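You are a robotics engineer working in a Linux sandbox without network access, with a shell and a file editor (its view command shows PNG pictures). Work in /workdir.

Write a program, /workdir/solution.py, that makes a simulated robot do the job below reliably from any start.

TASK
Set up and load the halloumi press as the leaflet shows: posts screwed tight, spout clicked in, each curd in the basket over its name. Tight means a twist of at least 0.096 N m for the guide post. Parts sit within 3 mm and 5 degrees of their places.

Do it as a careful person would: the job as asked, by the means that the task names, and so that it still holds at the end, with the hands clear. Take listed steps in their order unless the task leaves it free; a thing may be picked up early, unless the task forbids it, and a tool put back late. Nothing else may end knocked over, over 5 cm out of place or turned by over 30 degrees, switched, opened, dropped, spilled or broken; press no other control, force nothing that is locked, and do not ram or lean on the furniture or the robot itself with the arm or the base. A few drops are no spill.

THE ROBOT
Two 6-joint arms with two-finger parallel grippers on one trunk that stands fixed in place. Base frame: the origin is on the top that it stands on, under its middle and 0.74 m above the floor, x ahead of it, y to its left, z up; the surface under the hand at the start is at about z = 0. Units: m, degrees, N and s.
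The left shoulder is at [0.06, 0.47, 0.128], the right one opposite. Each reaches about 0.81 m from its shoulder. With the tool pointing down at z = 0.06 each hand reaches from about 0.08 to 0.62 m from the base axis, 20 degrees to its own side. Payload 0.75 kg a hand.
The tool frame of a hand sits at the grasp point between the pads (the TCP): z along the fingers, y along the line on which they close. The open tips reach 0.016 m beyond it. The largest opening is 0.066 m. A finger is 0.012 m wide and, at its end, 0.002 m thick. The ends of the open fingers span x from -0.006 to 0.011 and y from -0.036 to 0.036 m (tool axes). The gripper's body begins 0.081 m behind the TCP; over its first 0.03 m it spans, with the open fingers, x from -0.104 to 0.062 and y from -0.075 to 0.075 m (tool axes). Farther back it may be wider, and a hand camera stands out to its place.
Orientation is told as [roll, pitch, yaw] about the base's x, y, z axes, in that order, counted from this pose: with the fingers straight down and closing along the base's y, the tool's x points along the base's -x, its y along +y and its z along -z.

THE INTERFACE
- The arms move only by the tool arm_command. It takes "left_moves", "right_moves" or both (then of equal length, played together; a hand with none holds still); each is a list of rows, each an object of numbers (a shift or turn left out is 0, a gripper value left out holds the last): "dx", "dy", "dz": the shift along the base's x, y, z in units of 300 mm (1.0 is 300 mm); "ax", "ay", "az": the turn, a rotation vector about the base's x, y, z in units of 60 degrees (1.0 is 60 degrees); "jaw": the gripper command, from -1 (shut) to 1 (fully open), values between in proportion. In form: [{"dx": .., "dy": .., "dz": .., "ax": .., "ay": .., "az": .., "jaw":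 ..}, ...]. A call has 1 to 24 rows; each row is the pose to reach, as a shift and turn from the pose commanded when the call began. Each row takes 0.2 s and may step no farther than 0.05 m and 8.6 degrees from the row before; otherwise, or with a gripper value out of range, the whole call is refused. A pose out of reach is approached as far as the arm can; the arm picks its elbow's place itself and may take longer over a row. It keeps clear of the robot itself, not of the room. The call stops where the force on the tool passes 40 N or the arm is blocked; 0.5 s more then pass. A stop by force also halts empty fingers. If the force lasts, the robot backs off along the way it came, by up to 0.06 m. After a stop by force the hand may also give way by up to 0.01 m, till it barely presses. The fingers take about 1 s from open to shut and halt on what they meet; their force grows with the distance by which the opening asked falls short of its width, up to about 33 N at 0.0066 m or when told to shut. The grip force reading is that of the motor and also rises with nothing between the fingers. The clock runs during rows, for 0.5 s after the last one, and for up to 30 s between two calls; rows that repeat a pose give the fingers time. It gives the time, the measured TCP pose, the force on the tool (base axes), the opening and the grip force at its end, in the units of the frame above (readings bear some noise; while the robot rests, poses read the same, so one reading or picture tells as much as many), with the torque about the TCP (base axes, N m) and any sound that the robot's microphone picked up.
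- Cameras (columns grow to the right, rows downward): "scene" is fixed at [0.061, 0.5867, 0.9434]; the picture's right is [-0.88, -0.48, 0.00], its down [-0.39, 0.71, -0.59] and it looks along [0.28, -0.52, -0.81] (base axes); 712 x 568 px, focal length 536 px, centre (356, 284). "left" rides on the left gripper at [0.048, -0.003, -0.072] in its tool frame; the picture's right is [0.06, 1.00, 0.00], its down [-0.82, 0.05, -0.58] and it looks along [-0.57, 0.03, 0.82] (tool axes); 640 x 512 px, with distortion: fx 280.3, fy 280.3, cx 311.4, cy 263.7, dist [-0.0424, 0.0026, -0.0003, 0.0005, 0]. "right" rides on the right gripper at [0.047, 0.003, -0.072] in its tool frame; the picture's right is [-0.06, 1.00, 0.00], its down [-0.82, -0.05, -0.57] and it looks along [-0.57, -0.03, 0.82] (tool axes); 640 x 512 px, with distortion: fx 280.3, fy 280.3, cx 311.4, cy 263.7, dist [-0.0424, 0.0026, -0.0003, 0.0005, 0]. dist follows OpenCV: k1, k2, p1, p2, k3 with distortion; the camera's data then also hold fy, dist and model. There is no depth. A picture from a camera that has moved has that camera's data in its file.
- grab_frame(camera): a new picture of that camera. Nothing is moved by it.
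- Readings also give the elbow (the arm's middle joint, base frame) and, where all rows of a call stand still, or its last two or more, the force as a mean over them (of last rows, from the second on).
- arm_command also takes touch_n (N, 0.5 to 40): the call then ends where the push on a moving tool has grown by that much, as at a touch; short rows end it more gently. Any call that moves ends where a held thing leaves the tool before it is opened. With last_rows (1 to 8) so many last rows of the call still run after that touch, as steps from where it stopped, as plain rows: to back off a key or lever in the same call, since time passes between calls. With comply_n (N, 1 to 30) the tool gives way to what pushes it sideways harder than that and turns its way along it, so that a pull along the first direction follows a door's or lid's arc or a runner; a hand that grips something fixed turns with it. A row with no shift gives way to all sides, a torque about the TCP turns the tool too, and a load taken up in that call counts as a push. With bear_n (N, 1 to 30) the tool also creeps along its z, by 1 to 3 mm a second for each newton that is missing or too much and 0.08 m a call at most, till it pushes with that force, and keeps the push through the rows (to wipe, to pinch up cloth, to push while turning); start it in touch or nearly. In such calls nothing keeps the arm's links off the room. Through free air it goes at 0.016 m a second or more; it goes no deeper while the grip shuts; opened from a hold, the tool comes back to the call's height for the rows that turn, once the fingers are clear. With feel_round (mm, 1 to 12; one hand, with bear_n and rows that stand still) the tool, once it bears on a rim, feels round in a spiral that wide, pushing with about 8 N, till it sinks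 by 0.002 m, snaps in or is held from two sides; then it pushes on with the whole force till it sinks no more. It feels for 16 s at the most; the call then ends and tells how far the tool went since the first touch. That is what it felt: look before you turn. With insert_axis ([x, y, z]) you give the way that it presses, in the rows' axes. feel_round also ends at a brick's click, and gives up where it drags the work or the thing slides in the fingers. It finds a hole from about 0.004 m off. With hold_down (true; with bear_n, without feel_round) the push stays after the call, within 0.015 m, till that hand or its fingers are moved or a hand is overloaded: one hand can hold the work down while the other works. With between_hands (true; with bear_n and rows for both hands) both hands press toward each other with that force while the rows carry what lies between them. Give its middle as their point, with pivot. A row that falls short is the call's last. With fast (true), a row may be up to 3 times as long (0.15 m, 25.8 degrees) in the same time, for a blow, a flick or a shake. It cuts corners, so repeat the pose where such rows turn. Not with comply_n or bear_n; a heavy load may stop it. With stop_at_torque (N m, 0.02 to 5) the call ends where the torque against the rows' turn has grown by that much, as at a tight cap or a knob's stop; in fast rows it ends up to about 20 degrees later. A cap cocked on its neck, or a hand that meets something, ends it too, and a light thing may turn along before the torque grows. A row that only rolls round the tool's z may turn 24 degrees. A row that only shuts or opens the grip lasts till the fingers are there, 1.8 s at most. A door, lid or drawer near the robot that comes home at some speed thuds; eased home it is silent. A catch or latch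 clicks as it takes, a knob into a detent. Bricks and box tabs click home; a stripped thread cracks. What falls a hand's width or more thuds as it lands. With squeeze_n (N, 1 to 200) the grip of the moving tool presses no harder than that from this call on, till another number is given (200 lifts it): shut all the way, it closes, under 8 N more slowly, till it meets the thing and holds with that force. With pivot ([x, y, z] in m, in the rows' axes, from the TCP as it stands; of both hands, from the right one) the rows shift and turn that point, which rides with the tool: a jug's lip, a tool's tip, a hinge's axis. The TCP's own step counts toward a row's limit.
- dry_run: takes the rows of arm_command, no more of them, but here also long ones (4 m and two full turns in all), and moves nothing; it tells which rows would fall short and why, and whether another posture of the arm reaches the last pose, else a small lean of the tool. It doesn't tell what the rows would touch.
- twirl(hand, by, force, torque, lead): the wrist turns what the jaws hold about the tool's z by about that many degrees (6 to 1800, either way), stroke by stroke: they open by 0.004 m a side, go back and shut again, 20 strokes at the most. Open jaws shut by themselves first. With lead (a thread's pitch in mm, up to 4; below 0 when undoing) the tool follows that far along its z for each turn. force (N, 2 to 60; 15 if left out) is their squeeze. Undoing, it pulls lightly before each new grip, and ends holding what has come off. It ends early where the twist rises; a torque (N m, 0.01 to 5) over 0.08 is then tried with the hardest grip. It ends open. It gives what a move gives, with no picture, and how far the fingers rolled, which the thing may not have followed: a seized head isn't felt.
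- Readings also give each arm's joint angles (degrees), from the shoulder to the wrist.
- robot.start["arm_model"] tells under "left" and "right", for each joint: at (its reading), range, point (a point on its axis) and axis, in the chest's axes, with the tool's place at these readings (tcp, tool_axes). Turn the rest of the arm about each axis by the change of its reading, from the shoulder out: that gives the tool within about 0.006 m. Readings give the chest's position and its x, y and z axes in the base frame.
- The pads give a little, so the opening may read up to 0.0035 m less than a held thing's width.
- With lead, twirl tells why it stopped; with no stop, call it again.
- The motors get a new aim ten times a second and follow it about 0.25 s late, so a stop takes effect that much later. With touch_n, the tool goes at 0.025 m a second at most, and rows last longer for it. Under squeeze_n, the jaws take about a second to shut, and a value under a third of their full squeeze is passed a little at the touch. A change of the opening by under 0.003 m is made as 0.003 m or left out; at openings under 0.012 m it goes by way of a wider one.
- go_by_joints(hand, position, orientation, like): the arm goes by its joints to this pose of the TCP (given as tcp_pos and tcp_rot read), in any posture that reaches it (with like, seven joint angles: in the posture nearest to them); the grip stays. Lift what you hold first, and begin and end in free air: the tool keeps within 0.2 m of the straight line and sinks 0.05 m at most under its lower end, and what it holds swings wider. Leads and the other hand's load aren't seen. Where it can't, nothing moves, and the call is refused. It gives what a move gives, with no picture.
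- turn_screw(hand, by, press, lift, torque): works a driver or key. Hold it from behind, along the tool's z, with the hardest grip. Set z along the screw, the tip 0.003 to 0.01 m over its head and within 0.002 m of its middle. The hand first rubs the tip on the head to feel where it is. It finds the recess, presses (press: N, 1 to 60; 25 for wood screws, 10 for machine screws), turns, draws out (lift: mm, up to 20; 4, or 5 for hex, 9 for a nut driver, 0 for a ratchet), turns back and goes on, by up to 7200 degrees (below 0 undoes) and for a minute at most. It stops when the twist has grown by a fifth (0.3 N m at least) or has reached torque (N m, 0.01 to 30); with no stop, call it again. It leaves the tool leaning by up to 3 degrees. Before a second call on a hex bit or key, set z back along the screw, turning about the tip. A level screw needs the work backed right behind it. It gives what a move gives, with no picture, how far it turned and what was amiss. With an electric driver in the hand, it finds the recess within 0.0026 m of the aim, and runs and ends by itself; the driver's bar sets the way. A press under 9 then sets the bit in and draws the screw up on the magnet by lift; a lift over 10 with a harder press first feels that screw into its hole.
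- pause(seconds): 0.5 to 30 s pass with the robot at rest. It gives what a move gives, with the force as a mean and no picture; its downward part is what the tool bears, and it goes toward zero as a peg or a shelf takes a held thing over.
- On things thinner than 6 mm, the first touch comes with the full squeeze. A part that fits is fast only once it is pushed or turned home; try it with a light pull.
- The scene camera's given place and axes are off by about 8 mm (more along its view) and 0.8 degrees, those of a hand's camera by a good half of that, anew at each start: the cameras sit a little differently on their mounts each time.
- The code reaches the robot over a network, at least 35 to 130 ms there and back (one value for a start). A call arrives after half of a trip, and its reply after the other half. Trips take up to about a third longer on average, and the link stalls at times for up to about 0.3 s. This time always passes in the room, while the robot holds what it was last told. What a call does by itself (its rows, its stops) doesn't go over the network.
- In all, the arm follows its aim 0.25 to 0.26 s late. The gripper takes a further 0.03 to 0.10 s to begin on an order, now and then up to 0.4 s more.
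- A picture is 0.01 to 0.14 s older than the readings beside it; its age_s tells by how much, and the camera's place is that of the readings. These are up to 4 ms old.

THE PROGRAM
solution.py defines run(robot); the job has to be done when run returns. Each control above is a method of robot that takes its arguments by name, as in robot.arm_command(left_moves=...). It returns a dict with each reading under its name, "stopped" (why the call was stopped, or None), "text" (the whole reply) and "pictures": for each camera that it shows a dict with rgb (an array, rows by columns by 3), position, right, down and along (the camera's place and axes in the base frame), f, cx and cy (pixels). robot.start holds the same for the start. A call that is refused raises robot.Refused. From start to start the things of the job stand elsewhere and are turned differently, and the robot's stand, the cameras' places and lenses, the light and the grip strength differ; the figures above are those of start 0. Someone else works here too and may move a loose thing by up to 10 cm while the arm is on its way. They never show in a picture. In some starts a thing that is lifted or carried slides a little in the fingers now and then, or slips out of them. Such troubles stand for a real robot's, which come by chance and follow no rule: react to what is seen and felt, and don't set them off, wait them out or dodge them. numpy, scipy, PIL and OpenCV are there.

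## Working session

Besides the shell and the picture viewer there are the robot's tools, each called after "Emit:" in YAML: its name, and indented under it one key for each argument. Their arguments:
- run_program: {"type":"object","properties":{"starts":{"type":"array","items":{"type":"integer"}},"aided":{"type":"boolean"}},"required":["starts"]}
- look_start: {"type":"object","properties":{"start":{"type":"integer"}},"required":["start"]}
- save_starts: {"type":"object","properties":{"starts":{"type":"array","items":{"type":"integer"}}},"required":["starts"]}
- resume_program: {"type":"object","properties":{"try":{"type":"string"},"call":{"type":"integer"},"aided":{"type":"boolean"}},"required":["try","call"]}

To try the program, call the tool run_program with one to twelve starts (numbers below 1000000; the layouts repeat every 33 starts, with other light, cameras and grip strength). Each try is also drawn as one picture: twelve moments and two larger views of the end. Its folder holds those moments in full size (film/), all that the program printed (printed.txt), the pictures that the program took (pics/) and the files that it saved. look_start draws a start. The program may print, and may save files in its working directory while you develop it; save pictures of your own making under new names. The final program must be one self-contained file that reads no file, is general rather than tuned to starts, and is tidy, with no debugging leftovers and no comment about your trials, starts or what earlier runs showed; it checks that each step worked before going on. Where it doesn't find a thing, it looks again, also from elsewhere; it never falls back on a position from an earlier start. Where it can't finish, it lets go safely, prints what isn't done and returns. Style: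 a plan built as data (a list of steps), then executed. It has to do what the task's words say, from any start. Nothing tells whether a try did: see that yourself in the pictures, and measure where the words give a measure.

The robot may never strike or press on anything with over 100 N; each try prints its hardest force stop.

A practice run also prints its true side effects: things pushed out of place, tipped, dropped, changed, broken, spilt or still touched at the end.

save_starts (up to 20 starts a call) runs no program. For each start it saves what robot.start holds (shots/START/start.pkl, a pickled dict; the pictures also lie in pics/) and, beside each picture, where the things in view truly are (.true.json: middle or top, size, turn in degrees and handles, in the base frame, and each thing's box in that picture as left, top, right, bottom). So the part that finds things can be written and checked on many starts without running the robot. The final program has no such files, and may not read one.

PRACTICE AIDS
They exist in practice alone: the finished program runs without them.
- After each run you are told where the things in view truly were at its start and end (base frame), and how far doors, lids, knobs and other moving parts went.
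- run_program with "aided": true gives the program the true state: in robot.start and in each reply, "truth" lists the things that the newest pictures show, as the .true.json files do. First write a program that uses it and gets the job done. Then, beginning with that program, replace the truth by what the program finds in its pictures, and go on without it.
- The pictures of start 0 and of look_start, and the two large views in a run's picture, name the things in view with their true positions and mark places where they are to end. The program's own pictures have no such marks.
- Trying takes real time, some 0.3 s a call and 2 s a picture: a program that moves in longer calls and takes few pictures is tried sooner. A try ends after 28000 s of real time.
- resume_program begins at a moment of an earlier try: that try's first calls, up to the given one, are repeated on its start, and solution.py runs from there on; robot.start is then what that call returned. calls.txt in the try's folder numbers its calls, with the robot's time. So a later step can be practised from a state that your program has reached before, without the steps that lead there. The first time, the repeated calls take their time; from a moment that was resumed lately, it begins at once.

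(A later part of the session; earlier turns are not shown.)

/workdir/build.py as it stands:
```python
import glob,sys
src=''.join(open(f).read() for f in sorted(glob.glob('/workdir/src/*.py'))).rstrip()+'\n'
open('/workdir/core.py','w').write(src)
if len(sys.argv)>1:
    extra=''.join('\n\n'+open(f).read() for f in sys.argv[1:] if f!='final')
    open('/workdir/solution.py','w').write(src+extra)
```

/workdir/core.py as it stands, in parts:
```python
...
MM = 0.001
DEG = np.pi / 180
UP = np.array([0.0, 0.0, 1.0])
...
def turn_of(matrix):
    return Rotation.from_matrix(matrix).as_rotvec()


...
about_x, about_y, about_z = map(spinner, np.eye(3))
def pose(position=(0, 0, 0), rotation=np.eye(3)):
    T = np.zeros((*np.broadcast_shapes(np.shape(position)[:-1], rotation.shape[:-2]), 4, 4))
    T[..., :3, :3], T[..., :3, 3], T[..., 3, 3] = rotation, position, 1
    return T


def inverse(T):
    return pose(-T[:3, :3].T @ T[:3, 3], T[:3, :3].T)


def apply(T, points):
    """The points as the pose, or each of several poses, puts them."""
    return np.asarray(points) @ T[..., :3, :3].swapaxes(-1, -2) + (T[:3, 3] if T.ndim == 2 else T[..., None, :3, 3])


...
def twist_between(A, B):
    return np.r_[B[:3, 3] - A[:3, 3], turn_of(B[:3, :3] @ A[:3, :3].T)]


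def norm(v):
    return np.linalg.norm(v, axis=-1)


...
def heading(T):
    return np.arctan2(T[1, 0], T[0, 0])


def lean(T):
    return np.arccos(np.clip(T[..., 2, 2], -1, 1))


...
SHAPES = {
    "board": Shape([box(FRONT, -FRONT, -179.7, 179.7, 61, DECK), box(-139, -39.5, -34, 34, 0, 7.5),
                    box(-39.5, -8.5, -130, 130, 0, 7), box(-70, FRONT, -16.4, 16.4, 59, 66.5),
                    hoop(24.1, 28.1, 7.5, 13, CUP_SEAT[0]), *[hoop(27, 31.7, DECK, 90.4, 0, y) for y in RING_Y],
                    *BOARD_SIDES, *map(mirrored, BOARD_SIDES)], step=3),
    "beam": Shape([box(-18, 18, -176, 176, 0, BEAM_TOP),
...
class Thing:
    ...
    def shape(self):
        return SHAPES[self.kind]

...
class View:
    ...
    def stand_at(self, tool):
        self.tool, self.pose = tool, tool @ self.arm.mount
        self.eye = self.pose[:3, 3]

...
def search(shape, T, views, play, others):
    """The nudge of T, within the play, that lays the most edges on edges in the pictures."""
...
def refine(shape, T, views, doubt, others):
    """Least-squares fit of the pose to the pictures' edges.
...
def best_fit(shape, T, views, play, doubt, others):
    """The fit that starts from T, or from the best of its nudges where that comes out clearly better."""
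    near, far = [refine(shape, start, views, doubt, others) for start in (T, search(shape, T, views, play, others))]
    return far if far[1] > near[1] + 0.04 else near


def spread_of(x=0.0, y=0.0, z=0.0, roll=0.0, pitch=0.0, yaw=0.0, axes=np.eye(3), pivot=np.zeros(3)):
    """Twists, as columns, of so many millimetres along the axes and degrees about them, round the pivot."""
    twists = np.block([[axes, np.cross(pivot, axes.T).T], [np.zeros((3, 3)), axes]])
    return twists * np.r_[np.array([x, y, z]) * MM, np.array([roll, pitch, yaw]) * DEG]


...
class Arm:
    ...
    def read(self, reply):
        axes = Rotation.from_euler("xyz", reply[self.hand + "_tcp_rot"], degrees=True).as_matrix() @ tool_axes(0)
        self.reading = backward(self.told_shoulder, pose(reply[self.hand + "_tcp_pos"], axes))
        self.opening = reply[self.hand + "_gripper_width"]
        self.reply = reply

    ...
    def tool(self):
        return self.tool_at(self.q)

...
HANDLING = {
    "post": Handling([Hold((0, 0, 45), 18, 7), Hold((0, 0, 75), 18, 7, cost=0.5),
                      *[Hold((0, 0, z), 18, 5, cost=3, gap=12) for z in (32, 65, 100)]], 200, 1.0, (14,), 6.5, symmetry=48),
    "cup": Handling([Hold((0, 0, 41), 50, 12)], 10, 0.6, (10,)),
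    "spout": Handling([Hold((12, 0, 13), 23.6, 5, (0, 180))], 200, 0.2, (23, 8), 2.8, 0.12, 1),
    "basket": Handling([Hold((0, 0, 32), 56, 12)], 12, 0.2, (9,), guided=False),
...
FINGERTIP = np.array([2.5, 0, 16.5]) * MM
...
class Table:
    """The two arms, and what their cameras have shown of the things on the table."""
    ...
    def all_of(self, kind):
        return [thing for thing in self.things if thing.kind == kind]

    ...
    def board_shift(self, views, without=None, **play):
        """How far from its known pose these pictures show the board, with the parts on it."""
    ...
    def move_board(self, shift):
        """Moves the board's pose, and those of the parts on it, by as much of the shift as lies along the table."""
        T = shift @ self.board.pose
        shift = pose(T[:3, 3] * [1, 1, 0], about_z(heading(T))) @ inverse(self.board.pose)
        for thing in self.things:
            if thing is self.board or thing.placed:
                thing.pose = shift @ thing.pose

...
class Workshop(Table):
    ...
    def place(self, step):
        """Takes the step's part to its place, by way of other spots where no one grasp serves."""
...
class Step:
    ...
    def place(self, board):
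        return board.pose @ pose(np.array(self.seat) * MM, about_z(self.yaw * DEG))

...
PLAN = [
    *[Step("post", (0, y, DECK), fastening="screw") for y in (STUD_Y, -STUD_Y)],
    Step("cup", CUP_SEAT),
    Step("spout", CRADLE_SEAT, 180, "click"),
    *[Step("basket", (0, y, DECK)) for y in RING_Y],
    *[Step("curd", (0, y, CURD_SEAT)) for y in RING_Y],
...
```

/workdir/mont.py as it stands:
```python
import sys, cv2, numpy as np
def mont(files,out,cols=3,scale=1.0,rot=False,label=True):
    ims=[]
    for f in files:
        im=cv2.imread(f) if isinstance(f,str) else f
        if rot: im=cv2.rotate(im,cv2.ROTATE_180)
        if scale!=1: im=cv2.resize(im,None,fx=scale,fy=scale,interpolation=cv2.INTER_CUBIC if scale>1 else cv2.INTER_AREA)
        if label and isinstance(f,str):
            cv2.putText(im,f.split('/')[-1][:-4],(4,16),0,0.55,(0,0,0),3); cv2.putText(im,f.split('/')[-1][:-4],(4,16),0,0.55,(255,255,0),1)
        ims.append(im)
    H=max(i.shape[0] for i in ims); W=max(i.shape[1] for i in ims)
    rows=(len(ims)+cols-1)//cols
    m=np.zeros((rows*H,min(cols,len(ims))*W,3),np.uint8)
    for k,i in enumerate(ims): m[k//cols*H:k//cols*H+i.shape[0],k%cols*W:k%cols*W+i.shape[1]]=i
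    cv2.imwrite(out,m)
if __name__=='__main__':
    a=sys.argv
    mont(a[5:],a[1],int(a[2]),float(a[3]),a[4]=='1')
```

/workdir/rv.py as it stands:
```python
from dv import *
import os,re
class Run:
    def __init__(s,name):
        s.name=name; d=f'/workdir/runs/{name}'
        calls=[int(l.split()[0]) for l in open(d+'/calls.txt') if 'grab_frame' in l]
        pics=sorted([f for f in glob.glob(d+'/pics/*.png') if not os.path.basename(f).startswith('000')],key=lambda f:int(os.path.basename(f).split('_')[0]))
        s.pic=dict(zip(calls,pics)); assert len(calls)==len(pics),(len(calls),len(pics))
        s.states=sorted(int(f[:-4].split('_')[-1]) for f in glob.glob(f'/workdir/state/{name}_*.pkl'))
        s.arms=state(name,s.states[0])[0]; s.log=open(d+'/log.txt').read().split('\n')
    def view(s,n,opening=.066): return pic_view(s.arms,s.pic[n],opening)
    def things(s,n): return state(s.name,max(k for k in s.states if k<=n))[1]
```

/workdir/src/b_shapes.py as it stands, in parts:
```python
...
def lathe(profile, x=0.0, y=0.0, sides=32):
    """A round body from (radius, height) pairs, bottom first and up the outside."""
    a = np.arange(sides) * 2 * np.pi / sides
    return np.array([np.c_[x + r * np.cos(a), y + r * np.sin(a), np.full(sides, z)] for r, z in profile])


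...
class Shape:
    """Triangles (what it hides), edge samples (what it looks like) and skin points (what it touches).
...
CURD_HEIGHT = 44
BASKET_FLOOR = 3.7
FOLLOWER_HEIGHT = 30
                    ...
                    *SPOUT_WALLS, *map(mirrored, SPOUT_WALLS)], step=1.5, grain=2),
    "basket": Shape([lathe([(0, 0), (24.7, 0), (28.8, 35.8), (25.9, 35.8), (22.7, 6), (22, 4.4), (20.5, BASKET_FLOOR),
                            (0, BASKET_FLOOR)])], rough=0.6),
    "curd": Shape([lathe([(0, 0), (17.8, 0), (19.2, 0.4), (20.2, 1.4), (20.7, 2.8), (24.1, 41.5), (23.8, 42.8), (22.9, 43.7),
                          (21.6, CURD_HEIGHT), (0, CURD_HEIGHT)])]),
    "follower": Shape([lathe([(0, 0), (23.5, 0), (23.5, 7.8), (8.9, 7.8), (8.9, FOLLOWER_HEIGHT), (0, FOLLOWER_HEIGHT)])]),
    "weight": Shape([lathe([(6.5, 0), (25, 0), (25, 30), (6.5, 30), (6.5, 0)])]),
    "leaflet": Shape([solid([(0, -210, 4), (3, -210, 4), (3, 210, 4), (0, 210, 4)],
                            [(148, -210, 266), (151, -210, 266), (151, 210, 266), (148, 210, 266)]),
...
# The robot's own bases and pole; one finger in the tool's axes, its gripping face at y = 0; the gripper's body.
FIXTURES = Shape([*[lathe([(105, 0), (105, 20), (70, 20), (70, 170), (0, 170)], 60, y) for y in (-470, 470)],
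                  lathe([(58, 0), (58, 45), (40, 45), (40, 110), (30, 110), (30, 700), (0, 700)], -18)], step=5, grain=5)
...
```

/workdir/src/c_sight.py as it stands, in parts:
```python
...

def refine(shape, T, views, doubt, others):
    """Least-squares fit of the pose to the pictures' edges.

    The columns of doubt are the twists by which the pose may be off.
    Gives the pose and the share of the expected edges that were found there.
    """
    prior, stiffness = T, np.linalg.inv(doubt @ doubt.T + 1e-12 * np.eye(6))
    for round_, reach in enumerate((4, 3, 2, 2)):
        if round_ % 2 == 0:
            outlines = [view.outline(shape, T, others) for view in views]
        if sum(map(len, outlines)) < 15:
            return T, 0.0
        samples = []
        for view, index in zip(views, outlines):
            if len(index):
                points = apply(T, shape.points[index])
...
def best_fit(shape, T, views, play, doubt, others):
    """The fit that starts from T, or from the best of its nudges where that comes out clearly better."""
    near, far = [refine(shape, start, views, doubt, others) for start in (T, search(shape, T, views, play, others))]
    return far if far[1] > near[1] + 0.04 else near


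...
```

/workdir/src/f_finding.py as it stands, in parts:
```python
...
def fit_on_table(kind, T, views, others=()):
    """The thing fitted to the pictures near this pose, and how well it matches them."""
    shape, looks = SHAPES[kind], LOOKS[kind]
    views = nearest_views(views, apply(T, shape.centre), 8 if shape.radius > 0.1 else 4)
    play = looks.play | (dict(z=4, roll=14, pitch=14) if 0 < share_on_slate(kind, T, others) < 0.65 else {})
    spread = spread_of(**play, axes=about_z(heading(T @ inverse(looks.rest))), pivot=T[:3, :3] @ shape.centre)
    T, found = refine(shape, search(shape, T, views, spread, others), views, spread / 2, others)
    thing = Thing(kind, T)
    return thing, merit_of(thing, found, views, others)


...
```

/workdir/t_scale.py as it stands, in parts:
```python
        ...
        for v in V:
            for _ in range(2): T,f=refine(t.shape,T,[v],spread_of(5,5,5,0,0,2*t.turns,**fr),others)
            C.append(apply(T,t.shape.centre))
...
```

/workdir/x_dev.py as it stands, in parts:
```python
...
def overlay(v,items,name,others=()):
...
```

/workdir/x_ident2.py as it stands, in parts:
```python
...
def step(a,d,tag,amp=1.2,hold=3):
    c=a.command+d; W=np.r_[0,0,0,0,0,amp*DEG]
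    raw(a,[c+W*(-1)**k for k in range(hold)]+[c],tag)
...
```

View /workdir/v/m.png

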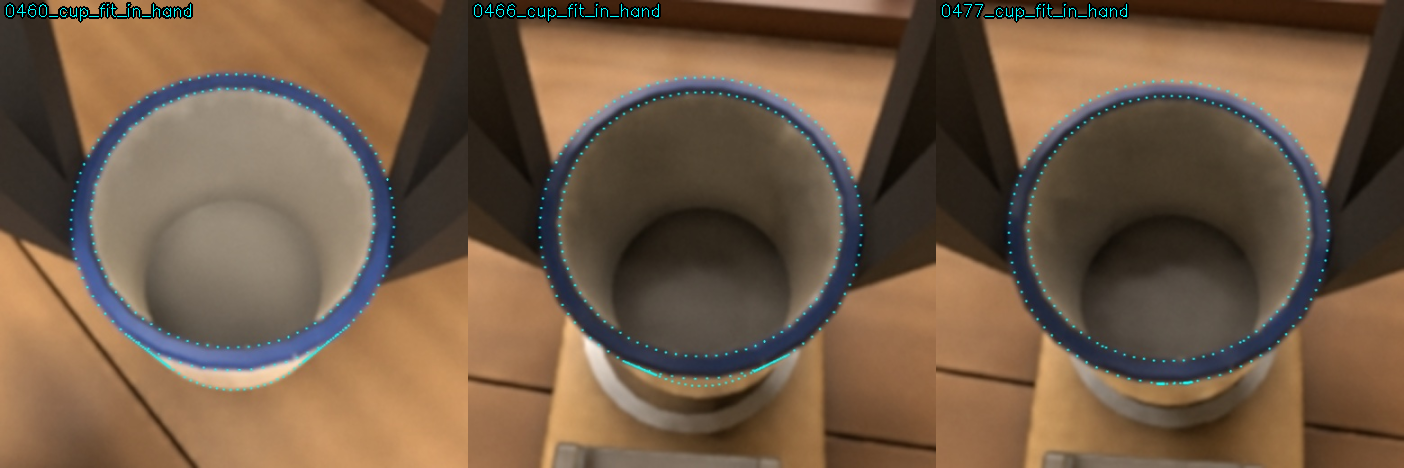

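```bash
cd /workdir && for k in post cup spout basket curd follower beam weight; do echo "== $k (first look)"; cat runs/028_start*/log.txt runs/027_start*/log.txt| grep -E "fit_in_hand $k|grip w|aim board" | awk '/grip w/{n=0} /fit_in_hand/{n++; if(n==1) print}' | sed 's/.*found//; s/moved//' | tr -d '[]' | python3 -c "
import sys,numpy as np
np.set_printoptions(precision=1,suppress=True,linewidth=200)
a=np.loadtxt(sys.stdin,ndmin=2); print(len(a),'med',np.median(a,0),'mad',1.48*np.median(abs(a-np.median(a,0)),0)); m=np.median(a,0); b=a[(abs(a-m)[:,1:4].max(1)>1.5)|(abs(a-m)[:,4:].max(1)>1.5)]; print(*b)"; echo "   (second look)"; cat runs/028_start*/log.txt runs/027_start*/log.txt| grep -E "fit_in_hand $k|grip w|aim board" | awk '/grip w/{n=0} /fit_in_hand/{n++; if(n==2) print}' | sed 's/.*found//; s/moved//' | tr -d '[]' | python3 -c "
import sys,numpy as np
np.set_printoptions(precision=1,suppress=True,linewidth=200)
a=np.loadtxt(sys.stdin,ndmin=2); print(len(a),'med',np.median(a,0),'mad',1.48*np.median(abs(a-np.median(a,0)),0)); m=np.median(a,0); b=a[(abs(a-m)[:,1:4].max(1)>1.2)|(abs(a-m)[:,4:].max(1)>1.2)]; print(*b)"; done
```

```text
== post (first look)
27 med [ 0.9  0.   0.4  0.3 -0.1  0.2  0. ] mad [0.1 0.3 0.4 0.7 0.1 0.6 0.1]
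[ 0.8  2.8 -0.2 -1.8  0.1 -2.  -0. ] [ 0.6 -0.7 -0.   4.   0.1 -0.   0.3] [ 0.8  3.8  0.1 -3.9 -0.  -0.2 -0.1]
   (second look)
26 med [ 0.9  0.2  0.  -0.1  0.  -0.2 -0.1] mad [0.1 0.7 0.4 0.4 0.1 0.2 0.2]
[ 0.8 -1.3 -0.8  0.2 -0.1  0.2 -0.4] [ 0.9  0.3 -0.5  0.2  0.1  1.6  0.1] [ 0.6 -3.8 -0.   4.9 -0.1 -1.6 -0.5]
== cup (first look)
11 med [ 1.  -0.2  0.4  0.  -0.1 -0.2  0. ] mad [0.1 0.4 0.6 0.4 0.1 0.6 0. ]
[ 0.8 -0.5  0.7 -0.4  0.4  1.7  0. ]
   (second look)
11 med [ 0.9 -0.3  0.  -0.1  0.   0.   0. ] mad [0.1 0.6 0.6 0.1 0.1 0.1 0. ]
[ 1.  -1.8  0.6  0.8 -0.  -3.   0.1] [ 0.9  1.9 -0.1 -1.5  0.7  3.6  0. ] [ 1.  -0.6  1.3 -0.1 -0.1 -0.1 -0. ]
== spout (first look)
12 med [ 0.8 -0.2  0.3  0.1 -0.1 -0.2  0.1] mad [0.1 0.4 0.7 0.3 0.1 0.5 0.3]

   (second look)
12 med [ 0.8 -0.1 -0.1  0.1 -0.1 -0.1  0. ] mad [0.1 0.1 0.4 0.5 0.1 0.2 0. ]

== basket (first look)
38 med [ 0.9 -0.3  0.4  0.1 -0.1  0.   0. ] mad [0.1 0.4 0.2 0.4 0.1 1.1 0.1]
[ 0.9  0.1  0.6 -0.2 -0.2  3.2  0.1] [ 1.  -2.   0.3 -0.2 -0.1  0.9  0.1] [ 1.  -2.   0.1 -0.4  0.   0.9  0. ] [ 0.6 -2.  -0.1  0.9  0.1 -9.9  0. ] [ 0.7  0.1 -0.2 -1.9 -0.1  1.5  0.1] [ 0.5  2.3 -0.1 -1.1  0.1  2.2  0. ] [ 0.6 -0.7  0.5  1.3 -0.1  2.7  0.1] [ 0.7 -1.6  0.5  3.4 -0.1  1.4  0.2]
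   (second look)
38 med [ 0.9  0.   0.2 -0.1  0.   0.1  0. ] mad [0.1 0.4 0.3 0.6 0.1 0.3 0.1]
[ 1.  -3.3  0.2 -2.8 -0.   0.9  0. ] [ 1.  -0.5 -0.  -0.5 -0.   1.9  0. ] [ 0.6  1.6 -0.3 -0.7  0.4  0.4 -0.2] [ 0.6  0.6  0.2 -2.5  0.1 -1.9 -0.1] [ 0.5 -0.1  0.1  1.2  0.1  3.9  0. ]
== curd (first look)
29 med [ 0.9 -0.2  0.5  0.3  0.  -0.3  0. ] mad [0.1 0.4 0.4 0.3 0.1 0.4 0.1]
[ 0.5 -2.1  0.5  0.8 -0.1  2.5  0. ] [ 0.6  0.1 -0.1 -2.   0.2  0.1 -0.2] [ 0.7  0.9  0.2 -2.   0.  -0.7 -0. ] [ 0.7 -2.1  0.1  1.1 -0.1 -0.3  0. ] [ 0.5 -0.1 -0.1  3.  -0.2  0.1  0.2]
   (second look)
29 med [ 0.9 -0.1  0.   0.1  0.   0.   0. ] mad [0.1 0.4 0.4 0.6 0.1 0.4 0. ]
[ 0.5  3.   0.3 -4.8 -0.2  6.4  0.3] [ 0.9 -1.7  1.2  3.  -0.  -5.5  0.2] [ 0.9 -1.7 -0.3  2.4  0.1  0.   0. ] [ 1.  -1.2 -0.3  0.8  0.1 -4.7 -0.1] [ 0.6  0.5 -0.  -1.1 -0.   0.1  0. ] [ 0.6 -1.3  0.2  1.4 -0.   0.5  0. ] [ 0.6 -1.1 -0.4  2.2  0.  -0.5 -0. ]
== follower (first look)
25 med [ 0.8 -0.4  0.7  0.2  0.   0.2  0. ] mad [0.1 0.9 0.1 0.7 0.1 0.6 0.1]
[ 0.8 -1.2  0.8  1.2 -0.2  2.2  0.1] [ 0.8 -0.3 -0.3  2.3  0.1 -2.5  0. ] [ 0.8 -1.3  0.6  0.7 -0.3  2.6  0.1]
   (second look)
25 med [ 0.8  0.  -0.1  0.1  0.2  0.4 -0.1] mad [0.1 0.4 0.3 0.3 0.1 0.4 0.1]
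[ 0.7 -0.9 -0.1  1.8  0.2  1.2 -0.1] [ 0.8  0.4  0.1 -0.2  0.   2.  -0. ]
== beam (first look)
5 med [ 0.9  0.1  0.5  0.5 -0.2  0.3  0.1] mad [0.1 0.1 0.  0.3 0.  0.3 0.3]

   (second look)
5 med [0.9 0.3 0.2 0.7 0.  0.1 0.1] mad [0.1 0.3 0.4 0.6 0.3 0.1 0.1]
[ 1.   0.5 -0.4 -1.1  0.3  0.5  0.1] [ 1.   0.3 -0.2  2.  -0.2 -0.3  0.7]
== weight (first look)
12 med [ 1.   0.   0.2 -0.2 -0.2 -0.2  0.1] mad [0.  0.4 0.4 0.1 0.3 0.2 0.2]

   (second look)
12 med [0.9 0.1 0.1 0.  0.  0.2 0. ] mad [0.  0.5 0.3 0.3 0.  0.1 0. ]
```

```bash
cd /workdir && cat > t_hand.py <<'E'
import re,glob,sys,numpy as np
out=[]
for f in sorted(sum([glob.glob(f'runs/{r}_start*/log.txt') for r in sys.argv[1:]],[])):
    prev=None
    for l in open(f):
        if 'grip w' in l: prev=None
        m=re.match(r'\[(\d+)\]     fit_in_hand (\w+) found ([\d.]+) moved \[(.*)\]',l)
        if m:
            v=np.array(m[4].split(),float); n=int(m[1])
            if abs(v[:3]).max()>1.9 or abs(v[3:]).max()>2.4: print(f.split('/')[1],prev,n,m[2],m[3],v)
            prev=n
E
python3 t_hand.py 027 028
```

```text
027_start0 None 441 basket 0.60 [-2.  -0.1  0.9  0.1 -9.9  0. ]
027_start0 533 539 basket 0.64 [ 0.6  0.2 -2.5  0.1 -1.9 -0.1]
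027_start0 None 567 curd 0.55 [ 0.1 -0.1 -2.   0.2  0.1 -0.2]
027_start1 None 575 basket 0.47 [ 2.3 -0.1 -1.1  0.1  2.2  0. ]
027_start1 None 706 curd 0.68 [ 0.9  0.2 -2.   0.  -0.7 -0. ]
027_start1 None 772 curd 0.70 [-2.1  0.1  1.1 -0.1 -0.3  0. ]
027_start1 829 833 curd 0.64 [-1.1 -0.4  2.2  0.  -0.5 -0. ]
027_start2 None 228 post 0.56 [-0.7 -0.   4.   0.1 -0.   0.3]
027_start2 233 241 post 0.62 [-2.1  0.1 -0.4 -0.2 -2.2 -0.3]
027_start2 248 254 post 0.83 [ 2.6  0.3 -4.   0.2  1.1  0.5]
027_start2 479 486 basket 0.50 [-0.1  0.1  1.2  0.1  3.9  0. ]
027_start2 None 551 basket 0.56 [-0.7  0.5  1.3 -0.1  2.7  0.1]
027_start2 None 590 basket 0.66 [-1.6  0.5  3.4 -0.1  1.4  0.2]
027_start2 None 665 curd 0.48 [-0.1 -0.1  3.  -0.2  0.1  0.2]
027_start21 None 314 post 0.80 [ 3.8  0.1 -3.9 -0.  -0.2 -0.1]
027_start21 314 319 post 0.63 [-3.8 -0.   4.9 -0.1 -1.6 -0.5]
028_start1 None 108 post 0.77 [ 2.8 -0.2 -1.8  0.1 -2.  -0. ]
028_start1 None 653 basket 0.94 [ 0.1  0.6 -0.2 -0.2  3.2  0.1]
028_start2 460 466 cup 0.98 [-1.8  0.6  0.8 -0.  -3.   0.1]
028_start2 570 573 cup 0.94 [ 1.9 -0.1 -1.5  0.7  3.6  0. ]
028_start2 None 1292 follower 0.85 [-0.3 -0.3  2.3  0.1 -2.5  0. ]
028_start21 854 859 basket 0.97 [-3.3  0.2 -2.8 -0.   0.9  0. ]
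028_start21 1063 1069 curd 0.49 [ 3.   0.3 -4.8 -0.2  6.4  0.3]
028_start21 1069 1075 curd 0.52 [ 1.   0.1 -3.2 -0.1  9.2  0.1]
028_start21 1075 1075 curd 0.60 [ 1.1  0.5 -1.6 -0.4  6.1  0.4]
028_start21 None 1219 curd 0.51 [-2.1  0.5  0.8 -0.1  2.5  0. ]
028_start21 1219 1219 curd 0.95 [-1.7  1.2  3.  -0.  -5.5  0.2]
028_start21 1310 1316 curd 0.90 [-1.7 -0.3  2.4  0.1  0.   0. ]
028_start3 None 507 basket 0.99 [-2.   0.3 -0.2 -0.1  0.9  0.1]
028_start3 None 549 basket 0.99 [-2.   0.1 -0.4  0.   0.9  0. ]
028_start3 None 982 follower 0.75 [-1.3  0.6  0.7 -0.3  2.6  0.1]
028_start5 804 808 curd 0.99 [-1.2 -0.3  0.8  0.1 -4.7 -0.1]
028_start5 1156 1160 beam 0.96 [ 0.3 -0.2  2.  -0.2 -0.3  0.7]
```

```bash
cd /workdir && r=runs/028_start; python3 mont.py v/m.png 4 0.68 0 ${r}21/ov/0854_basket_fit_in_hand.jpg ${r}21/ov/0859_basket_fit_in_hand.jpg ${r}21/ov/1063_curd_fit_in_hand.jpg ${r}21/ov/1069_curd_fit_in_hand.jpg ${r}21/ov/1310_curd_fit_in_hand.jpg ${r}21/ov/1316_curd_fit_in_hand.jpg ${r}5/ov/0804_curd_fit_in_hand.jpg ${r}5/ov/0808_curd_fit_in_hand.jpg ${r}1/ov/0653_basket_fit_in_hand.jpg ${r}3/ov/0507_basket_fit_in_hand.jpg ${r}2/ov/1292_follower_fit_in_hand.jpg ${r}3/ov/0982_follower_fit_in_hand.jpg
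```

```text
(no output)
```

View /workdir/v/m.png

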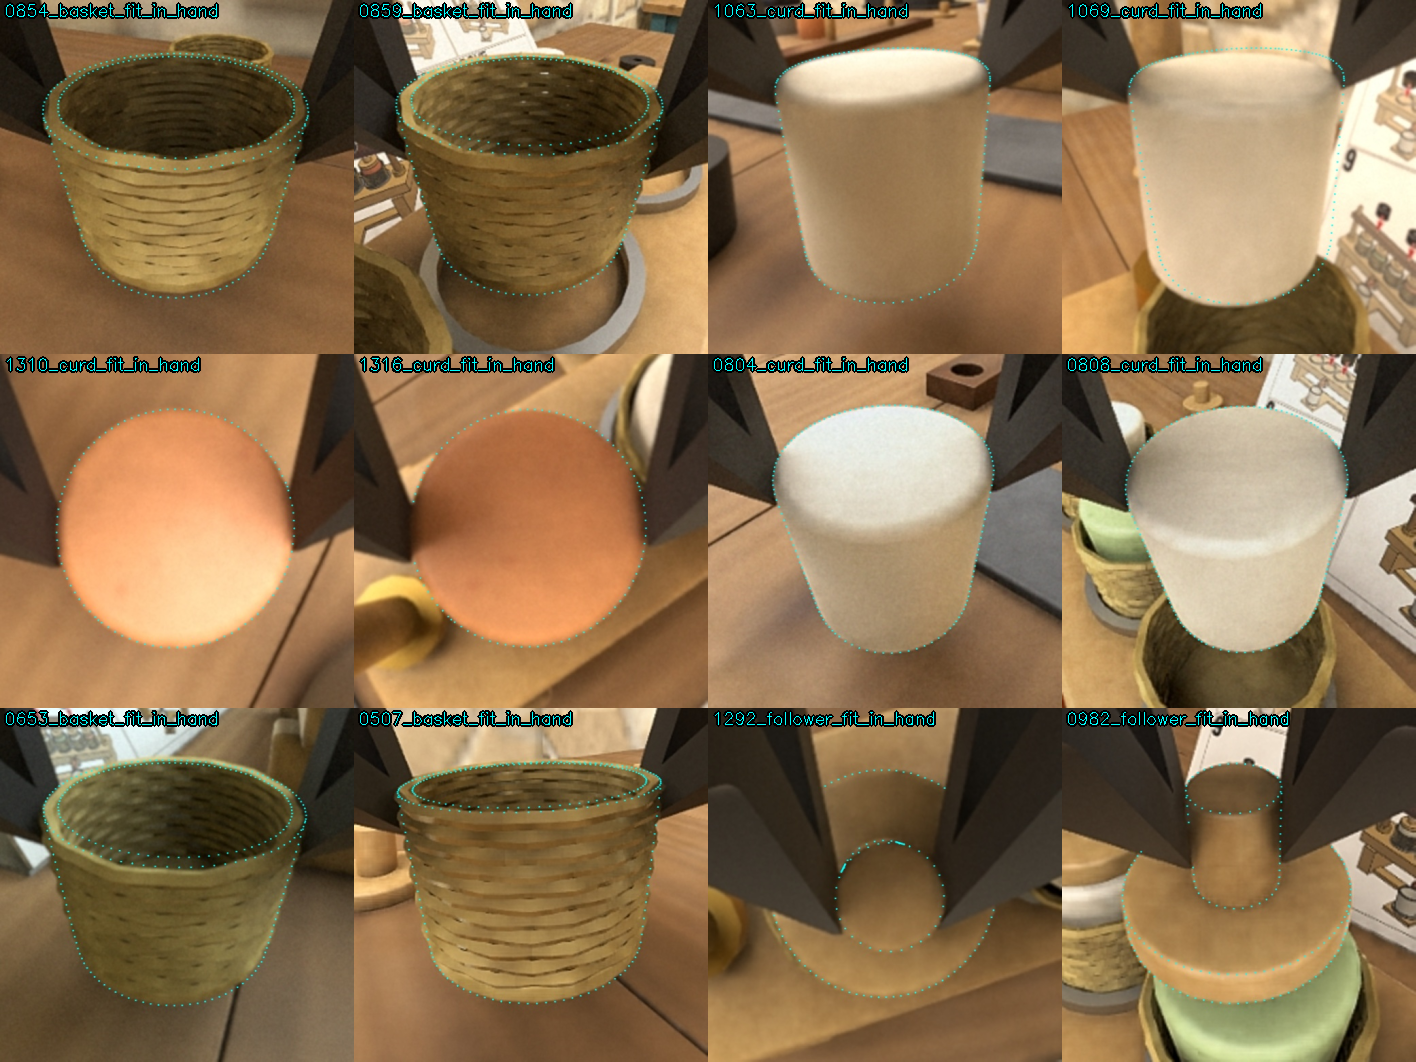

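```bash
cd /workdir && cat > t_perch.py <<'E'
from rv import *
R=Run('028_start2')
for calls in ((495,504),(527,535)):
    th=R.things(calls[0]); T=Table.__new__(Table); T.things=th; T.arms=R.arms
    cup=T.all_of('cup')[0]; step=PLAN[2]; cup.placed=True; cup.pose=step.place(T.board)
    V=[R.view(n) for n in calls]
    T.move_board(T.board_shift(V,cup)); P=step.place(T.board)
    for v in V: v.stand_at(inverse(T.board_shift([v],cup))@v.tool)
    others=T.others(cup); fr=dict(axes=about_z(heading(P)),pivot=P[:3,:3]@cup.shape.centre)
    def rep(name,U,f):
        m=inverse(P)@U; print(name,'%.2f'%f,np.r_[apply(m,cup.shape.centre)-cup.shape.centre,turn_of(m[:3,:3])]*np.repeat([1e3,1/DEG],3))
    rep('tight',*refine(cup.shape,P,V,spread_of(.5,.5,.5,.2,.2,**fr),others))
    rep('near',*refine(cup.shape,P,V,spread_of(1.5,1.5,1.5,.5,.5,**fr),others))
    for pl in ((4,4,4,5,5),(6,6,6,10,10)):
        S=search(cup.shape,P,V,spread_of(*pl,**fr),others); rep('search',S,0)
        rep(' stiff',*refine(cup.shape,S,V,spread_of(1.5,1.5,1.5,.5,.5,**fr),others))
        U,f=refine(cup.shape,S,V,spread_of(*pl,**fr),others); rep(' loose',U,f)
        U,f=refine(cup.shape,U,V,spread_of(*pl,**fr),others); rep(' loose2',U,f)
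    cv2.imwrite('v/p%d.png'%calls[0],np.hstack([overlay(v,[(cup.shape,U)],3,110,others) for v in V]))
E
python3 t_perch.py; python3 mont.py v/m.png 1 0.8 0 v/p495.png v/p527.png
```

```text
tight 0.70 [-0.84 -0.3   0.97 -0.02 -0.14  0.  ]
near 0.78 [-0.88 -0.74  2.18 -0.32 -0.46 -0.  ]
search 0.00 [ 0.    0.    1.98  0.   -2.5  -0.  ]
 stiff 0.78 [-0.2  -0.94  2.71 -0.86 -2.4   0.02]
 loose 0.82 [ 0.63 -1.41  2.93 -2.37 -4.73  0.04]
 loose2 0.90 [ 2.65 -0.08  3.72  0.31 -9.95 -0.19]
search 0.00 [  3.02   0.     2.65   0.   -10.    -0.  ]
 stiff 0.97 [ 2.74  0.04  3.53  0.41 -9.99 -0.04]
 loose 0.97 [ 2.72  0.07  3.53  0.54 -9.93 -0.05]
 loose2 0.97 [ 2.72  0.07  3.53  0.54 -9.93 -0.05]
tight 0.64 [-0.63 -0.07 -0.5   0.02 -0.04 -0.  ]
near 0.64 [-0.66 -0.09 -0.84  0.13 -0.13 -0.  ]
search 0.00 [ 2.    0.    3.91  0.   -5.   -0.  ]
 stiff 0.86 [ 1.48 -0.17  3.78 -0.65 -5.93  0.03]
 loose 0.95 [ 2.72 -0.19  3.71 -0.58 -9.06  0.03]
 loose2 0.95 [ 2.81  0.1   3.67  0.01 -9.36 -0.02]
search 0.00 [  3.02   0.     2.65   0.   -10.    -0.  ]
 stiff 0.93 [ 2.85 -0.07  3.72 -0.23 -9.57  0.02]
 loose 0.96 [ 2.92  0.27  3.7   0.48 -9.65 -0.04]
 loose2 0.95 [ 2.71 -0.17  3.68 -0.54 -9.04  0.04]
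```

View /workdir/v/m.png

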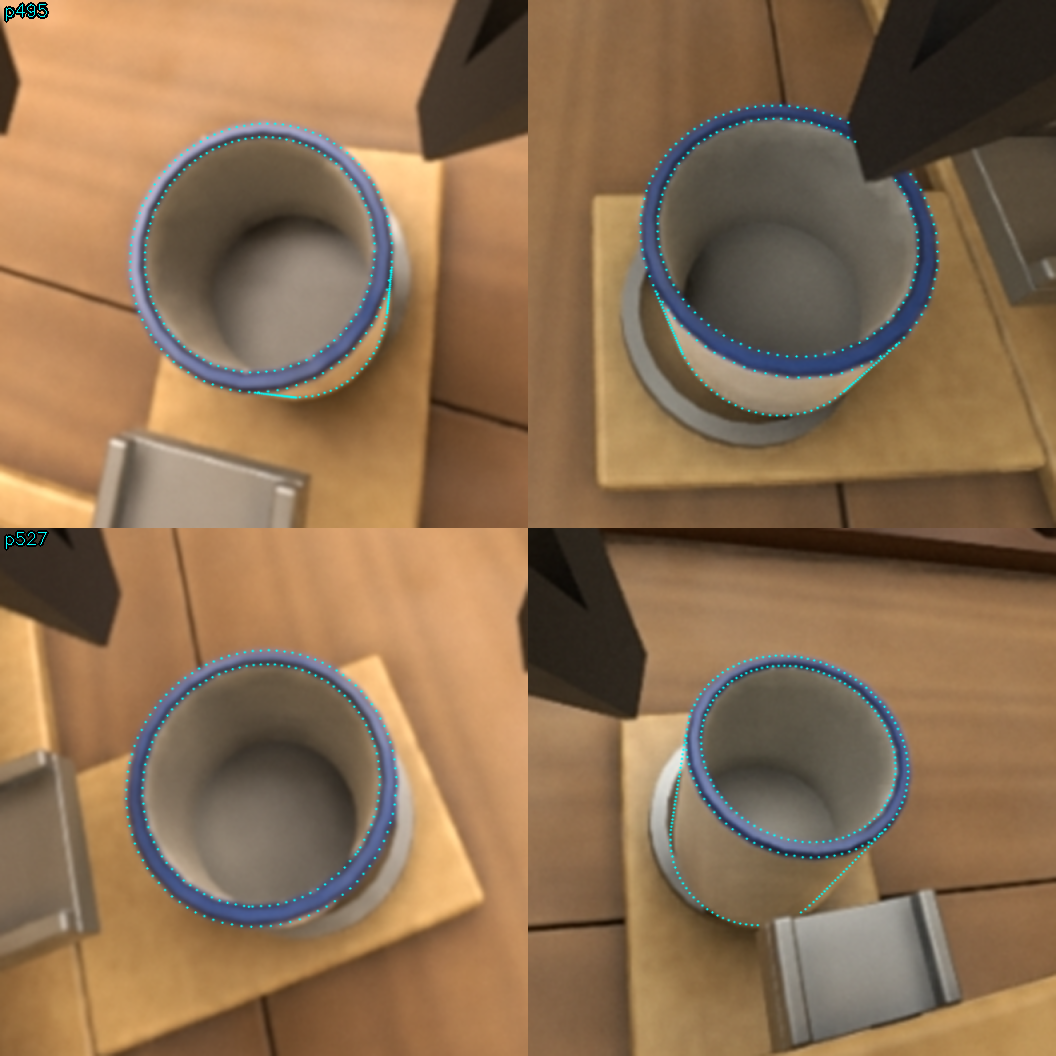

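```bash
cd /workdir && python3 - <<'E'
import re
p='src/c_sight.py'; s=open(p).read()
s=s.replace('''def refine(shape, T, views, doubt, others):
    """Least-squares fit of the pose to the pictures' edges.

    The columns of doubt are the twists by which the pose may be off.
    Gives the pose and the share of the expected edges that were found there.
    """
    prior, stiffness = T, np.linalg.inv(doubt @ doubt.T + 1e-12 * np.eye(6))
''','''def refine(shape, T, views, prior, doubt, others):
    """Least-squares fit of the pose to the pictures' edges, starting from T.

    The columns of doubt are the twists by which the prior pose may be off.
    Gives the pose and the share of the expected edges that were found there.
    """
    stiffness = np.linalg.inv(doubt @ doubt.T + 1e-12 * np.eye(6))
''')
s=s.replace('''    """The fit that starts from T, or from the best of its nudges where that comes out clearly better."""
    near, far = [refine(shape, start, views, doubt, others) for start in (T, search(shape, T, views, play, others))]
''','''    """The fit within the doubt round T, or the one within the wider play where that comes out clearly better."""
    near = refine(shape, T, views, T, doubt, others)
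    far = refine(shape, search(shape, T, views, play, others), views, T, np.c_[doubt, play / 3], others)
''')
open(p,'w').write(s)
p='src/f_finding.py'; s=open(p).read()
s=s.replace('''    T, found = refine(shape, search(shape, T, views, spread, others), views, spread / 2, others)
''','''    T = search(shape, T, views, spread, others)
    T, found = refine(shape, T, views, T, spread / 2, others)
''')
open(p,'w').write(s)
p='src/b_shapes.py'; s=open(p).read()
s=s.replace('''    "basket": Shape([lathe([(0, 0), (24.7, 0), (28.8, 35.8), (25.9, 35.8), (22.7, 6), (22, 4.4), (20.5, BASKET_FLOOR),
                            (0, BASKET_FLOOR)])], rough=0.6),
    "curd": Shape([lathe([(0, 0), (17.8, 0), (19.2, 0.4), (20.2, 1.4), (20.7, 2.8), (24.1, 41.5), (23.8, 42.8), (22.9, 43.7),
                          (21.6, CURD_HEIGHT), (0, CURD_HEIGHT)])]),
    "follower": Shape([lathe([(0, 0), (23.5, 0), (23.5, 7.8), (8.9, 7.8), (8.9, FOLLOWER_HEIGHT), (0, FOLLOWER_HEIGHT)])]),
    "weight": Shape([lathe([(6.5, 0), (25, 0), (25, 30), (6.5, 30), (6.5, 0)])]),
''','''    "basket": Shape([lathe([(0, 0), (24.9, 0), (29, 35.8), (26.1, 35.8), (22.9, 6), (22.2, 4.4), (20.7, BASKET_FLOOR),
                            (0, BASKET_FLOOR)])], rough=0.6),
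    "curd": Shape([lathe([(0, 0), (18, 0), (19.4, 0.4), (20.4, 1.4), (20.9, 2.8), (24.3, 41.5), (24, 42.8), (23.1, 43.7),
                          (21.8, CURD_HEIGHT), (0, CURD_HEIGHT)])]),
    "follower": Shape([lathe([(0, 0), (23.3, 0), (23.3, 7.8), (8.8, 7.8), (8.8, FOLLOWER_HEIGHT), (0, FOLLOWER_HEIGHT)])]),
    "weight": Shape([lathe([(6.5, 0), (24.8, 0), (24.8, 29.8), (6.5, 29.8), (6.5, 0)])]),
''')
s=s.replace('lathe([(105, 0), (105, 20), (70, 20), (70, 170), (0, 170)], 60, y)','lathe([(103, 0), (103, 170), (0, 170)], 60, y)')
open(p,'w').write(s)
E
sed -i 's/refine(t.shape,T,\[v\],spread_of/refine(t.shape,T,[v],T,spread_of/' t_scale.py; python3 build.py; time python3 t_scale.py 028_start{0,1,2,3,5,21}
```

```text
post 14 too far by % median 0.42 mean 0.07 sd 1.87 dist 114 [-4.1 -2.6 -1.1 -1.  -1.  -0.5  0.3  0.6  0.9  1.2  1.4  1.5  2.5  2.9]
cup 6 too far by % median 0.20 mean 0.05 sd 0.79 dist 128 [-1.2 -0.6 -0.1  0.5  0.7  1.1]
spout 6 too far by % median -0.36 mean -0.72 sd 1.38 dist 114 [-3.4 -1.3 -0.6 -0.1  0.2  0.9]
basket 23 too far by % median 0.27 mean -0.18 sd 1.60 dist 115 [-4.4 -2.8 -2.7 -2.5 -1.7 -0.9 -0.5 -0.   0.   0.   0.2  0.3  0.4  0.5  0.6  0.7  0.7  0.8  0.9  1.   1.4  1.5  2.4]
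curd 21 too far by % median 0.10 mean 0.11 sd 0.62 dist 128 [-1.  -0.7 -0.6 -0.6 -0.3 -0.3 -0.3 -0.2 -0.1 -0.   0.1  0.1  0.1  0.2  0.6  0.6  0.7  0.8  0.8  1.   1.4]
follower 19 too far by % median -0.35 mean -0.28 sd 0.75 dist 111 [-1.4 -1.3 -1.1 -1.  -0.9 -0.8 -0.7 -0.6 -0.5 -0.3 -0.2 -0.1 -0.1  0.1  0.2  0.2  0.8  0.8  1.6]
beam 5 too far by % median -0.95 mean -1.23 sd 0.75 dist 139 [-2.7 -1.1 -0.9 -0.8 -0.6]
weight 9 too far by % median 0.12 mean 0.24 sd 0.79 dist 111 [-0.7 -0.5 -0.4  0.   0.1  0.2  0.6  0.7  2.1]
real	0m16.112s
user	0m28.948s
sys	0m0.332s
```

```bash
cd /workdir && cat > t_inhand.py <<'E'
# in-hand fits replayed: foot position in the tool's axes at the first and the second look
from rv import *
import sys,collections,pickle,os
def cases(names,kinds):
    for name in names:
        R=Run(name); L=R.log
        for i,l in enumerate(L):
            m=re.match(r'\[(\d+)\] (\w+) (\w*) \[(.*?)\] (left|right) tilt',l)
            if not m or m[2] not in kinds: continue
            kind=m[2]; N=[]; w=None
            for k in L[i+1:i+22]:
                if re.search('tilt|TROUBLE|lower',k): break
                x=re.match(r'\[(\d+)\]     fit_in_hand',k)
                if x and int(x[1]) not in N: N.append(int(x[1]))
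                x=re.search(r'grip w ([\d.]+)',k)
                if x: w=float(x[1])*MM
            if len(N)<2: continue
            V=[R.view(n,w) for n in N[:2]]; h=HANDLING[kind].holds[0]; pinch=FINGERTIP-h.depth*MM*UP
            T=pose(apply(V[0].tool,pinch)-np.array(h.point)*MM)
            yield name,N,kind,V,T,pinch
def fit(shape,T,v,pinch,play,doubt):
    fr=dict(axes=v.tool[:3,:3],pivot=apply(v.tool,pinch)-T[:3,3])
    return best_fit(shape,T,[v],spread_of(**play,**fr),spread_of(*doubt,**fr),[])
if __name__=='__main__':
  variants={'old':(dict(x=4,z=4,pitch=10),(1,.4,1,.5,1,.5)),'tight':(dict(x=4,z=4,pitch=10),(1,.5,1,.3,.3,.3)),'5d':(dict(x=5,y=2,z=5,roll=5,pitch=10,yaw=5),(1,.5,1,.3,.3,.3))}
  S=collections.defaultdict(list)
  for name,N,kind,V,T,pinch in cases(['028_start%d'%s for s in (0,1,2,3,5,21)],sys.argv[1:]):
    out=[];big=False
    for key,(play,doubt) in variants.items():
        A,fa=fit(SHAPES[kind],T,V[0],pinch,play,doubt); B0=V[1].tool@inverse(V[0].tool)@A
        B,fb=fit(SHAPES[kind],B0,V[1],pinch,play,doubt)
        d=np.r_[(B[:3,3]-B0[:3,3])*1e3,twist_between(B0,B)[3:]@V[1].tool[:3,:3]/DEG]; e=np.r_[(A[:3,3]-T[:3,3])*1e3,twist_between(T,A)[3:]@V[0].tool[:3,:3]/DEG]
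        S[kind,key].append(np.r_[norm(e[:2]),norm(e[3:]),norm(d[:2]),norm(d[3:])]); big|=norm(d[:2])>1.5 or norm(d[3:])>1.5 or norm(e[3:])>1.5
        out.append('   %s %.2f %.2f first %s second %s'%(key,fa,fb,np.round(e,1),np.round(d,1)))
    if big: print(name,N[:2],kind,'tilt %.0f'%(lean(-V[0].tool)/DEG),*out,sep='\n' if 0 else ' ',end='') if 0 else print(name,N[:2],kind,'tilt %.0f'%(lean(-V[0].tool)/DEG),'\n'+'\n'.join(out))
  for k,v in S.items(): print(k,len(v),'median',np.median(v,0),'80%',np.percentile(v,80,0))
E
time python3 t_inhand.py cup basket curd follower weight
```

```text
028_start0 [500, 506] basket tilt 48 
   old 1.00 0.97 first [ 0.2 -0.4 -0.8 -0.2  0.6  0.3] second [ 0.1 -0.1 -0.4  0.1  0.4 -0.1]
   tight 1.00 0.97 first [ 0.  -0.2 -1.2  0.   1.6 -0. ] second [ 0.  -0.   0.   0.  -0.1  0. ]
   5d 1.00 0.97 first [-0.  -0.3 -1.2  0.1  1.5 -0. ] second [-0.  -0.   0.  -0.  -0.1  0. ]
028_start1 [616, 621] basket tilt 32 
   old 0.92 0.95 first [ 0.2  0.3 -0.6 -0.  -0.   0. ] second [ 0.5  1.  -0.6 -0.2  2.9  0.1]
   tight 0.92 0.95 first [ 0.3  0.3 -0.7 -0.  -0.   0. ] second [ 0.5  0.8 -0.6 -0.   2.9  0. ]
   5d 0.92 0.93 first [ 0.3  0.3 -0.7 -0.  -0.   0. ] second [ 0.8  0.9 -0.7 -0.9  2.7  0.5]
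028_start1 [653, 657] basket tilt 32 
   old 0.95 0.96 first [ 0.7  0.3 -0.5 -0.2  3.1  0.1] second [ 0.4 -0.1 -0.2 -0.1 -0.1  0. ]
   tight 0.96 0.96 first [ 0.8  0.2 -0.6 -0.   3.   0. ] second [ 0.4 -0.  -0.2 -0.  -0.   0. ]
   5d 0.90 0.91 first [ 0.9 -0.4 -0.8 -0.1  0.1  0. ] second [ 0.3 -0.1 -0.3  0.   0.  -0. ]
028_start2 [570, 573] cup tilt 14 
   old 0.94 0.94 first [ 7.4  0.7  2.2  0.8 11.1 -0.1] second [-0.   0.1  0.1  0.2 -0.   0. ]
   tight 0.92 0.95 first [ 7.4  0.4  2.1  0.4 11.1 -0. ] second [0.  0.1 0.1 0.2 0.  0. ]
   5d 0.95 0.94 first [ 7.3  1.2  2.2  1.6 11.1 -0.2] second [ 0.  -0.1  0.1 -0.1  0.   0. ]
028_start2 [753, 758] basket tilt 32 
   old 0.96 0.89 first [ 0.5  0.   0.2 -0.2  0.2  0.2] second [ 0.1  0.5 -0.4 -0.2  0.6  0.1]
   tight 0.97 0.90 first [ 0.5 -0.1  0.1 -0.1  0.1  0.1] second [-0.3  1.2  0.  -0.   2.5  0. ]
   5d 0.97 0.89 first [ 0.5 -0.1  0.1 -0.1  0.1  0.1] second [ 0.1  0.9 -0.3 -0.6  1.   0.3]
028_start2 [1026, 1031] curd tilt 19 
   old 1.00 0.92 first [-0.5  1.1 -0.5 -0.  -0.6 -0. ] second [-0.1  0.1 -0.1  0.1 -0.4  0. ]
   tight 0.99 0.88 first [-0.5  0.8 -0.4 -0.  -0.1  0. ] second [ 0.   0.1 -0.   0.  -0.   0. ]
   5d 0.99 0.92 first [-0.5  0.8 -0.4 -0.  -0.1  0. ] second [-1.3  1.  -0.7  0.3 -2.7  0.1]
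028_start5 [665, 670] basket tilt 40 
   old 0.97 0.96 first [ 0.1  0.6 -0.1 -0.1  1.6  0.1] second [ 0.2  0.  -0.   0.1  0.1 -0.1]
   tight 0.96 0.97 first [ 0.1  0.6 -0.1 -0.   1.6  0. ] second [ 0.3 -0.  -0.1  0.   0.  -0. ]
   5d 0.91 0.93 first [ 0.5  0.9 -0.5  0.   0.  -0. ] second [ 0.3 -0.  -0.1 -0.   0.1  0. ]
028_start5 [804, 808] curd tilt 24 
   old 1.00 0.99 first [-0.6  1.  -0.4  0.3 -0.3 -0.1] second [ 1.8  2.8  0.1 -0.  -4.3  0. ]
   tight 1.00 0.99 first [-0.6  0.9 -0.3  0.2 -0.  -0.1] second [ 1.9  2.8  0.1  0.  -4.5 -0. ]
   5d 1.00 0.99 first [-0.6  0.9 -0.3  0.2 -0.  -0.1] second [ 1.9  2.8  0.1  0.1 -4.5 -0.1]
028_start21 [854, 859] basket tilt 32 
   old 0.92 0.98 first [ 1.   0.1  0.4  0.   0.  -0. ] second [ 0.9 -1.6  3.5 -0.  -1.8  0. ]
   tight 0.92 0.98 first [ 1.   0.1  0.4  0.   0.  -0. ] second [ 0.9 -1.6  3.5  0.  -1.9  0. ]
   5d 0.92 0.98 first [ 1.   0.1  0.4  0.   0.  -0. ] second [ 0.9 -1.6  3.5  0.  -1.8  0.2]
028_start21 [940, 947] basket tilt 40 
   old 0.94 0.98 first [ 0.9 -0.5 -0.9  0.1 -0.2 -0.1] second [ 0.2  0.2 -0.1  0.1  0.8 -0.1]
   tight 0.93 0.99 first [ 0.8 -0.5 -0.9  0.  -0.1 -0. ] second [ 0.5  0.4  0.2  0.   1.8 -0. ]
   5d 0.93 0.99 first [ 0.8 -0.5 -0.9  0.  -0.1 -0. ] second [ 0.1  0.2 -0.1  0.1  0.8 -0. ]
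028_start21 [1028, 1033] basket tilt 23 
   old 0.90 0.90 first [ 5.3 -3.7 -1.4 -0.   2.8 -0. ] second [ 0.1 -0.3  0.1 -0.   0.   0. ]
   tight 0.90 0.92 first [ 5.2 -3.6 -1.5 -0.   2.5 -0. ] second [ 0.1 -0.3  0.1 -0.   0.  -0. ]
   5d 0.89 0.99 first [ 5.2 -4.  -0.4 -0.2  1.8 -0.1] second [ 2.3 -3.2  6.7 -0.3  2.4  0.1]
028_start21 [1063, 1069] curd tilt 48 
   old 0.86 0.63 first [-0.8 -0.5 -1.8 -0.2 -0.2  0.2] second [-2.6 -2.6 -0.  -0.4  4.7  0.4]
   tight 0.87 0.57 first [-0.8 -0.5 -1.8 -0.1 -0.3  0.1] second [-2.6 -2.7  0.1 -0.1  4.6  0.2]
   5d 0.87 0.95 first [-0.9 -0.4 -1.9 -0.3 -0.4  0.1] second [-1.7  1.5 -2.1 -1.9  0.1  2.4]
028_start21 [1108, 1113] curd tilt 48 
   old 0.95 0.85 first [ 1.8 -0.5 -0.6 -0.1 -1.1  0.1] second [ 0.2  0.4 -0.2  0.  -0.8 -0. ]
   tight 0.94 0.89 first [ 1.4 -0.1 -0.4 -0.  -0.2  0. ] second [ 0.7  1.1 -0.5 -0.  -2.3  0. ]
   5d 0.94 0.90 first [ 1.4 -0.1 -0.4 -0.  -0.2  0. ] second [ 0.7  1.2 -0.5 -0.2 -2.4 -0. ]
028_start21 [1310, 1316] curd tilt 24 
   old 0.98 0.89 first [ 0.6  0.6 -1.3 -0.1  0.  -0. ] second [ 1.5 -1.6 -3.  -0.1  2.  -0.1]
   tight 0.98 0.90 first [ 0.6  0.6 -1.3 -0.   0.  -0. ] second [ 1.1 -1.2 -3.1 -0.   1.2 -0. ]
   5d 0.98 0.89 first [ 0.6  0.6 -1.3 -0.   0.  -0. ] second [ 0.8 -1.2 -3.1 -0.2  0.7 -0.1]
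('cup', 'old') 7 median [0.8  0.3  0.11 0.17] 80% [1.7  0.97 0.19 0.23]
('cup', 'tight') 7 median [0.8  0.14 0.09 0.09] 80% [1.09 0.28 0.1  0.2 ]
('cup', '5d') 7 median [0.8  0.14 0.09 0.06] 80% [1.09 0.28 0.1  0.14]
('basket', 'old') 26 median [0.62 0.42 0.25 0.16] 80% [0.81 1.17 0.45 0.44]
('basket', 'tight') 26 median [0.66 0.11 0.22 0.08] 80% [0.9  0.35 0.46 0.25]
('basket', '5d') 26 median [0.72 0.09 0.22 0.14] 80% [0.99 0.27 0.46 0.27]
('curd', 'old') 22 median [1.32 0.42 0.18 0.21] 80% [1.81 0.78 0.49 0.45]
('curd', 'tight') 22 median [1.16 0.14 0.17 0.11] 80% [1.45 0.2  0.48 0.16]
('curd', '5d') 22 median [1.22 0.18 0.21 0.1 ] 80% [1.59 0.27 1.18 0.65]
('weight', 'old') 12 median [0.85 0.38 0.11 0.25] 80% [1.2  0.59 0.17 0.35]
('weight', 'tight') 12 median [0.86 0.25 0.07 0.17] 80% [1.19 0.33 0.14 0.26]
('weight', '5d') 12 median [0.86 0.25 0.07 0.17] 80% [1.19 0.33 0.14 0.26]
real	0m19.357s
user	0m36.745s
sys	0m0.245s
```

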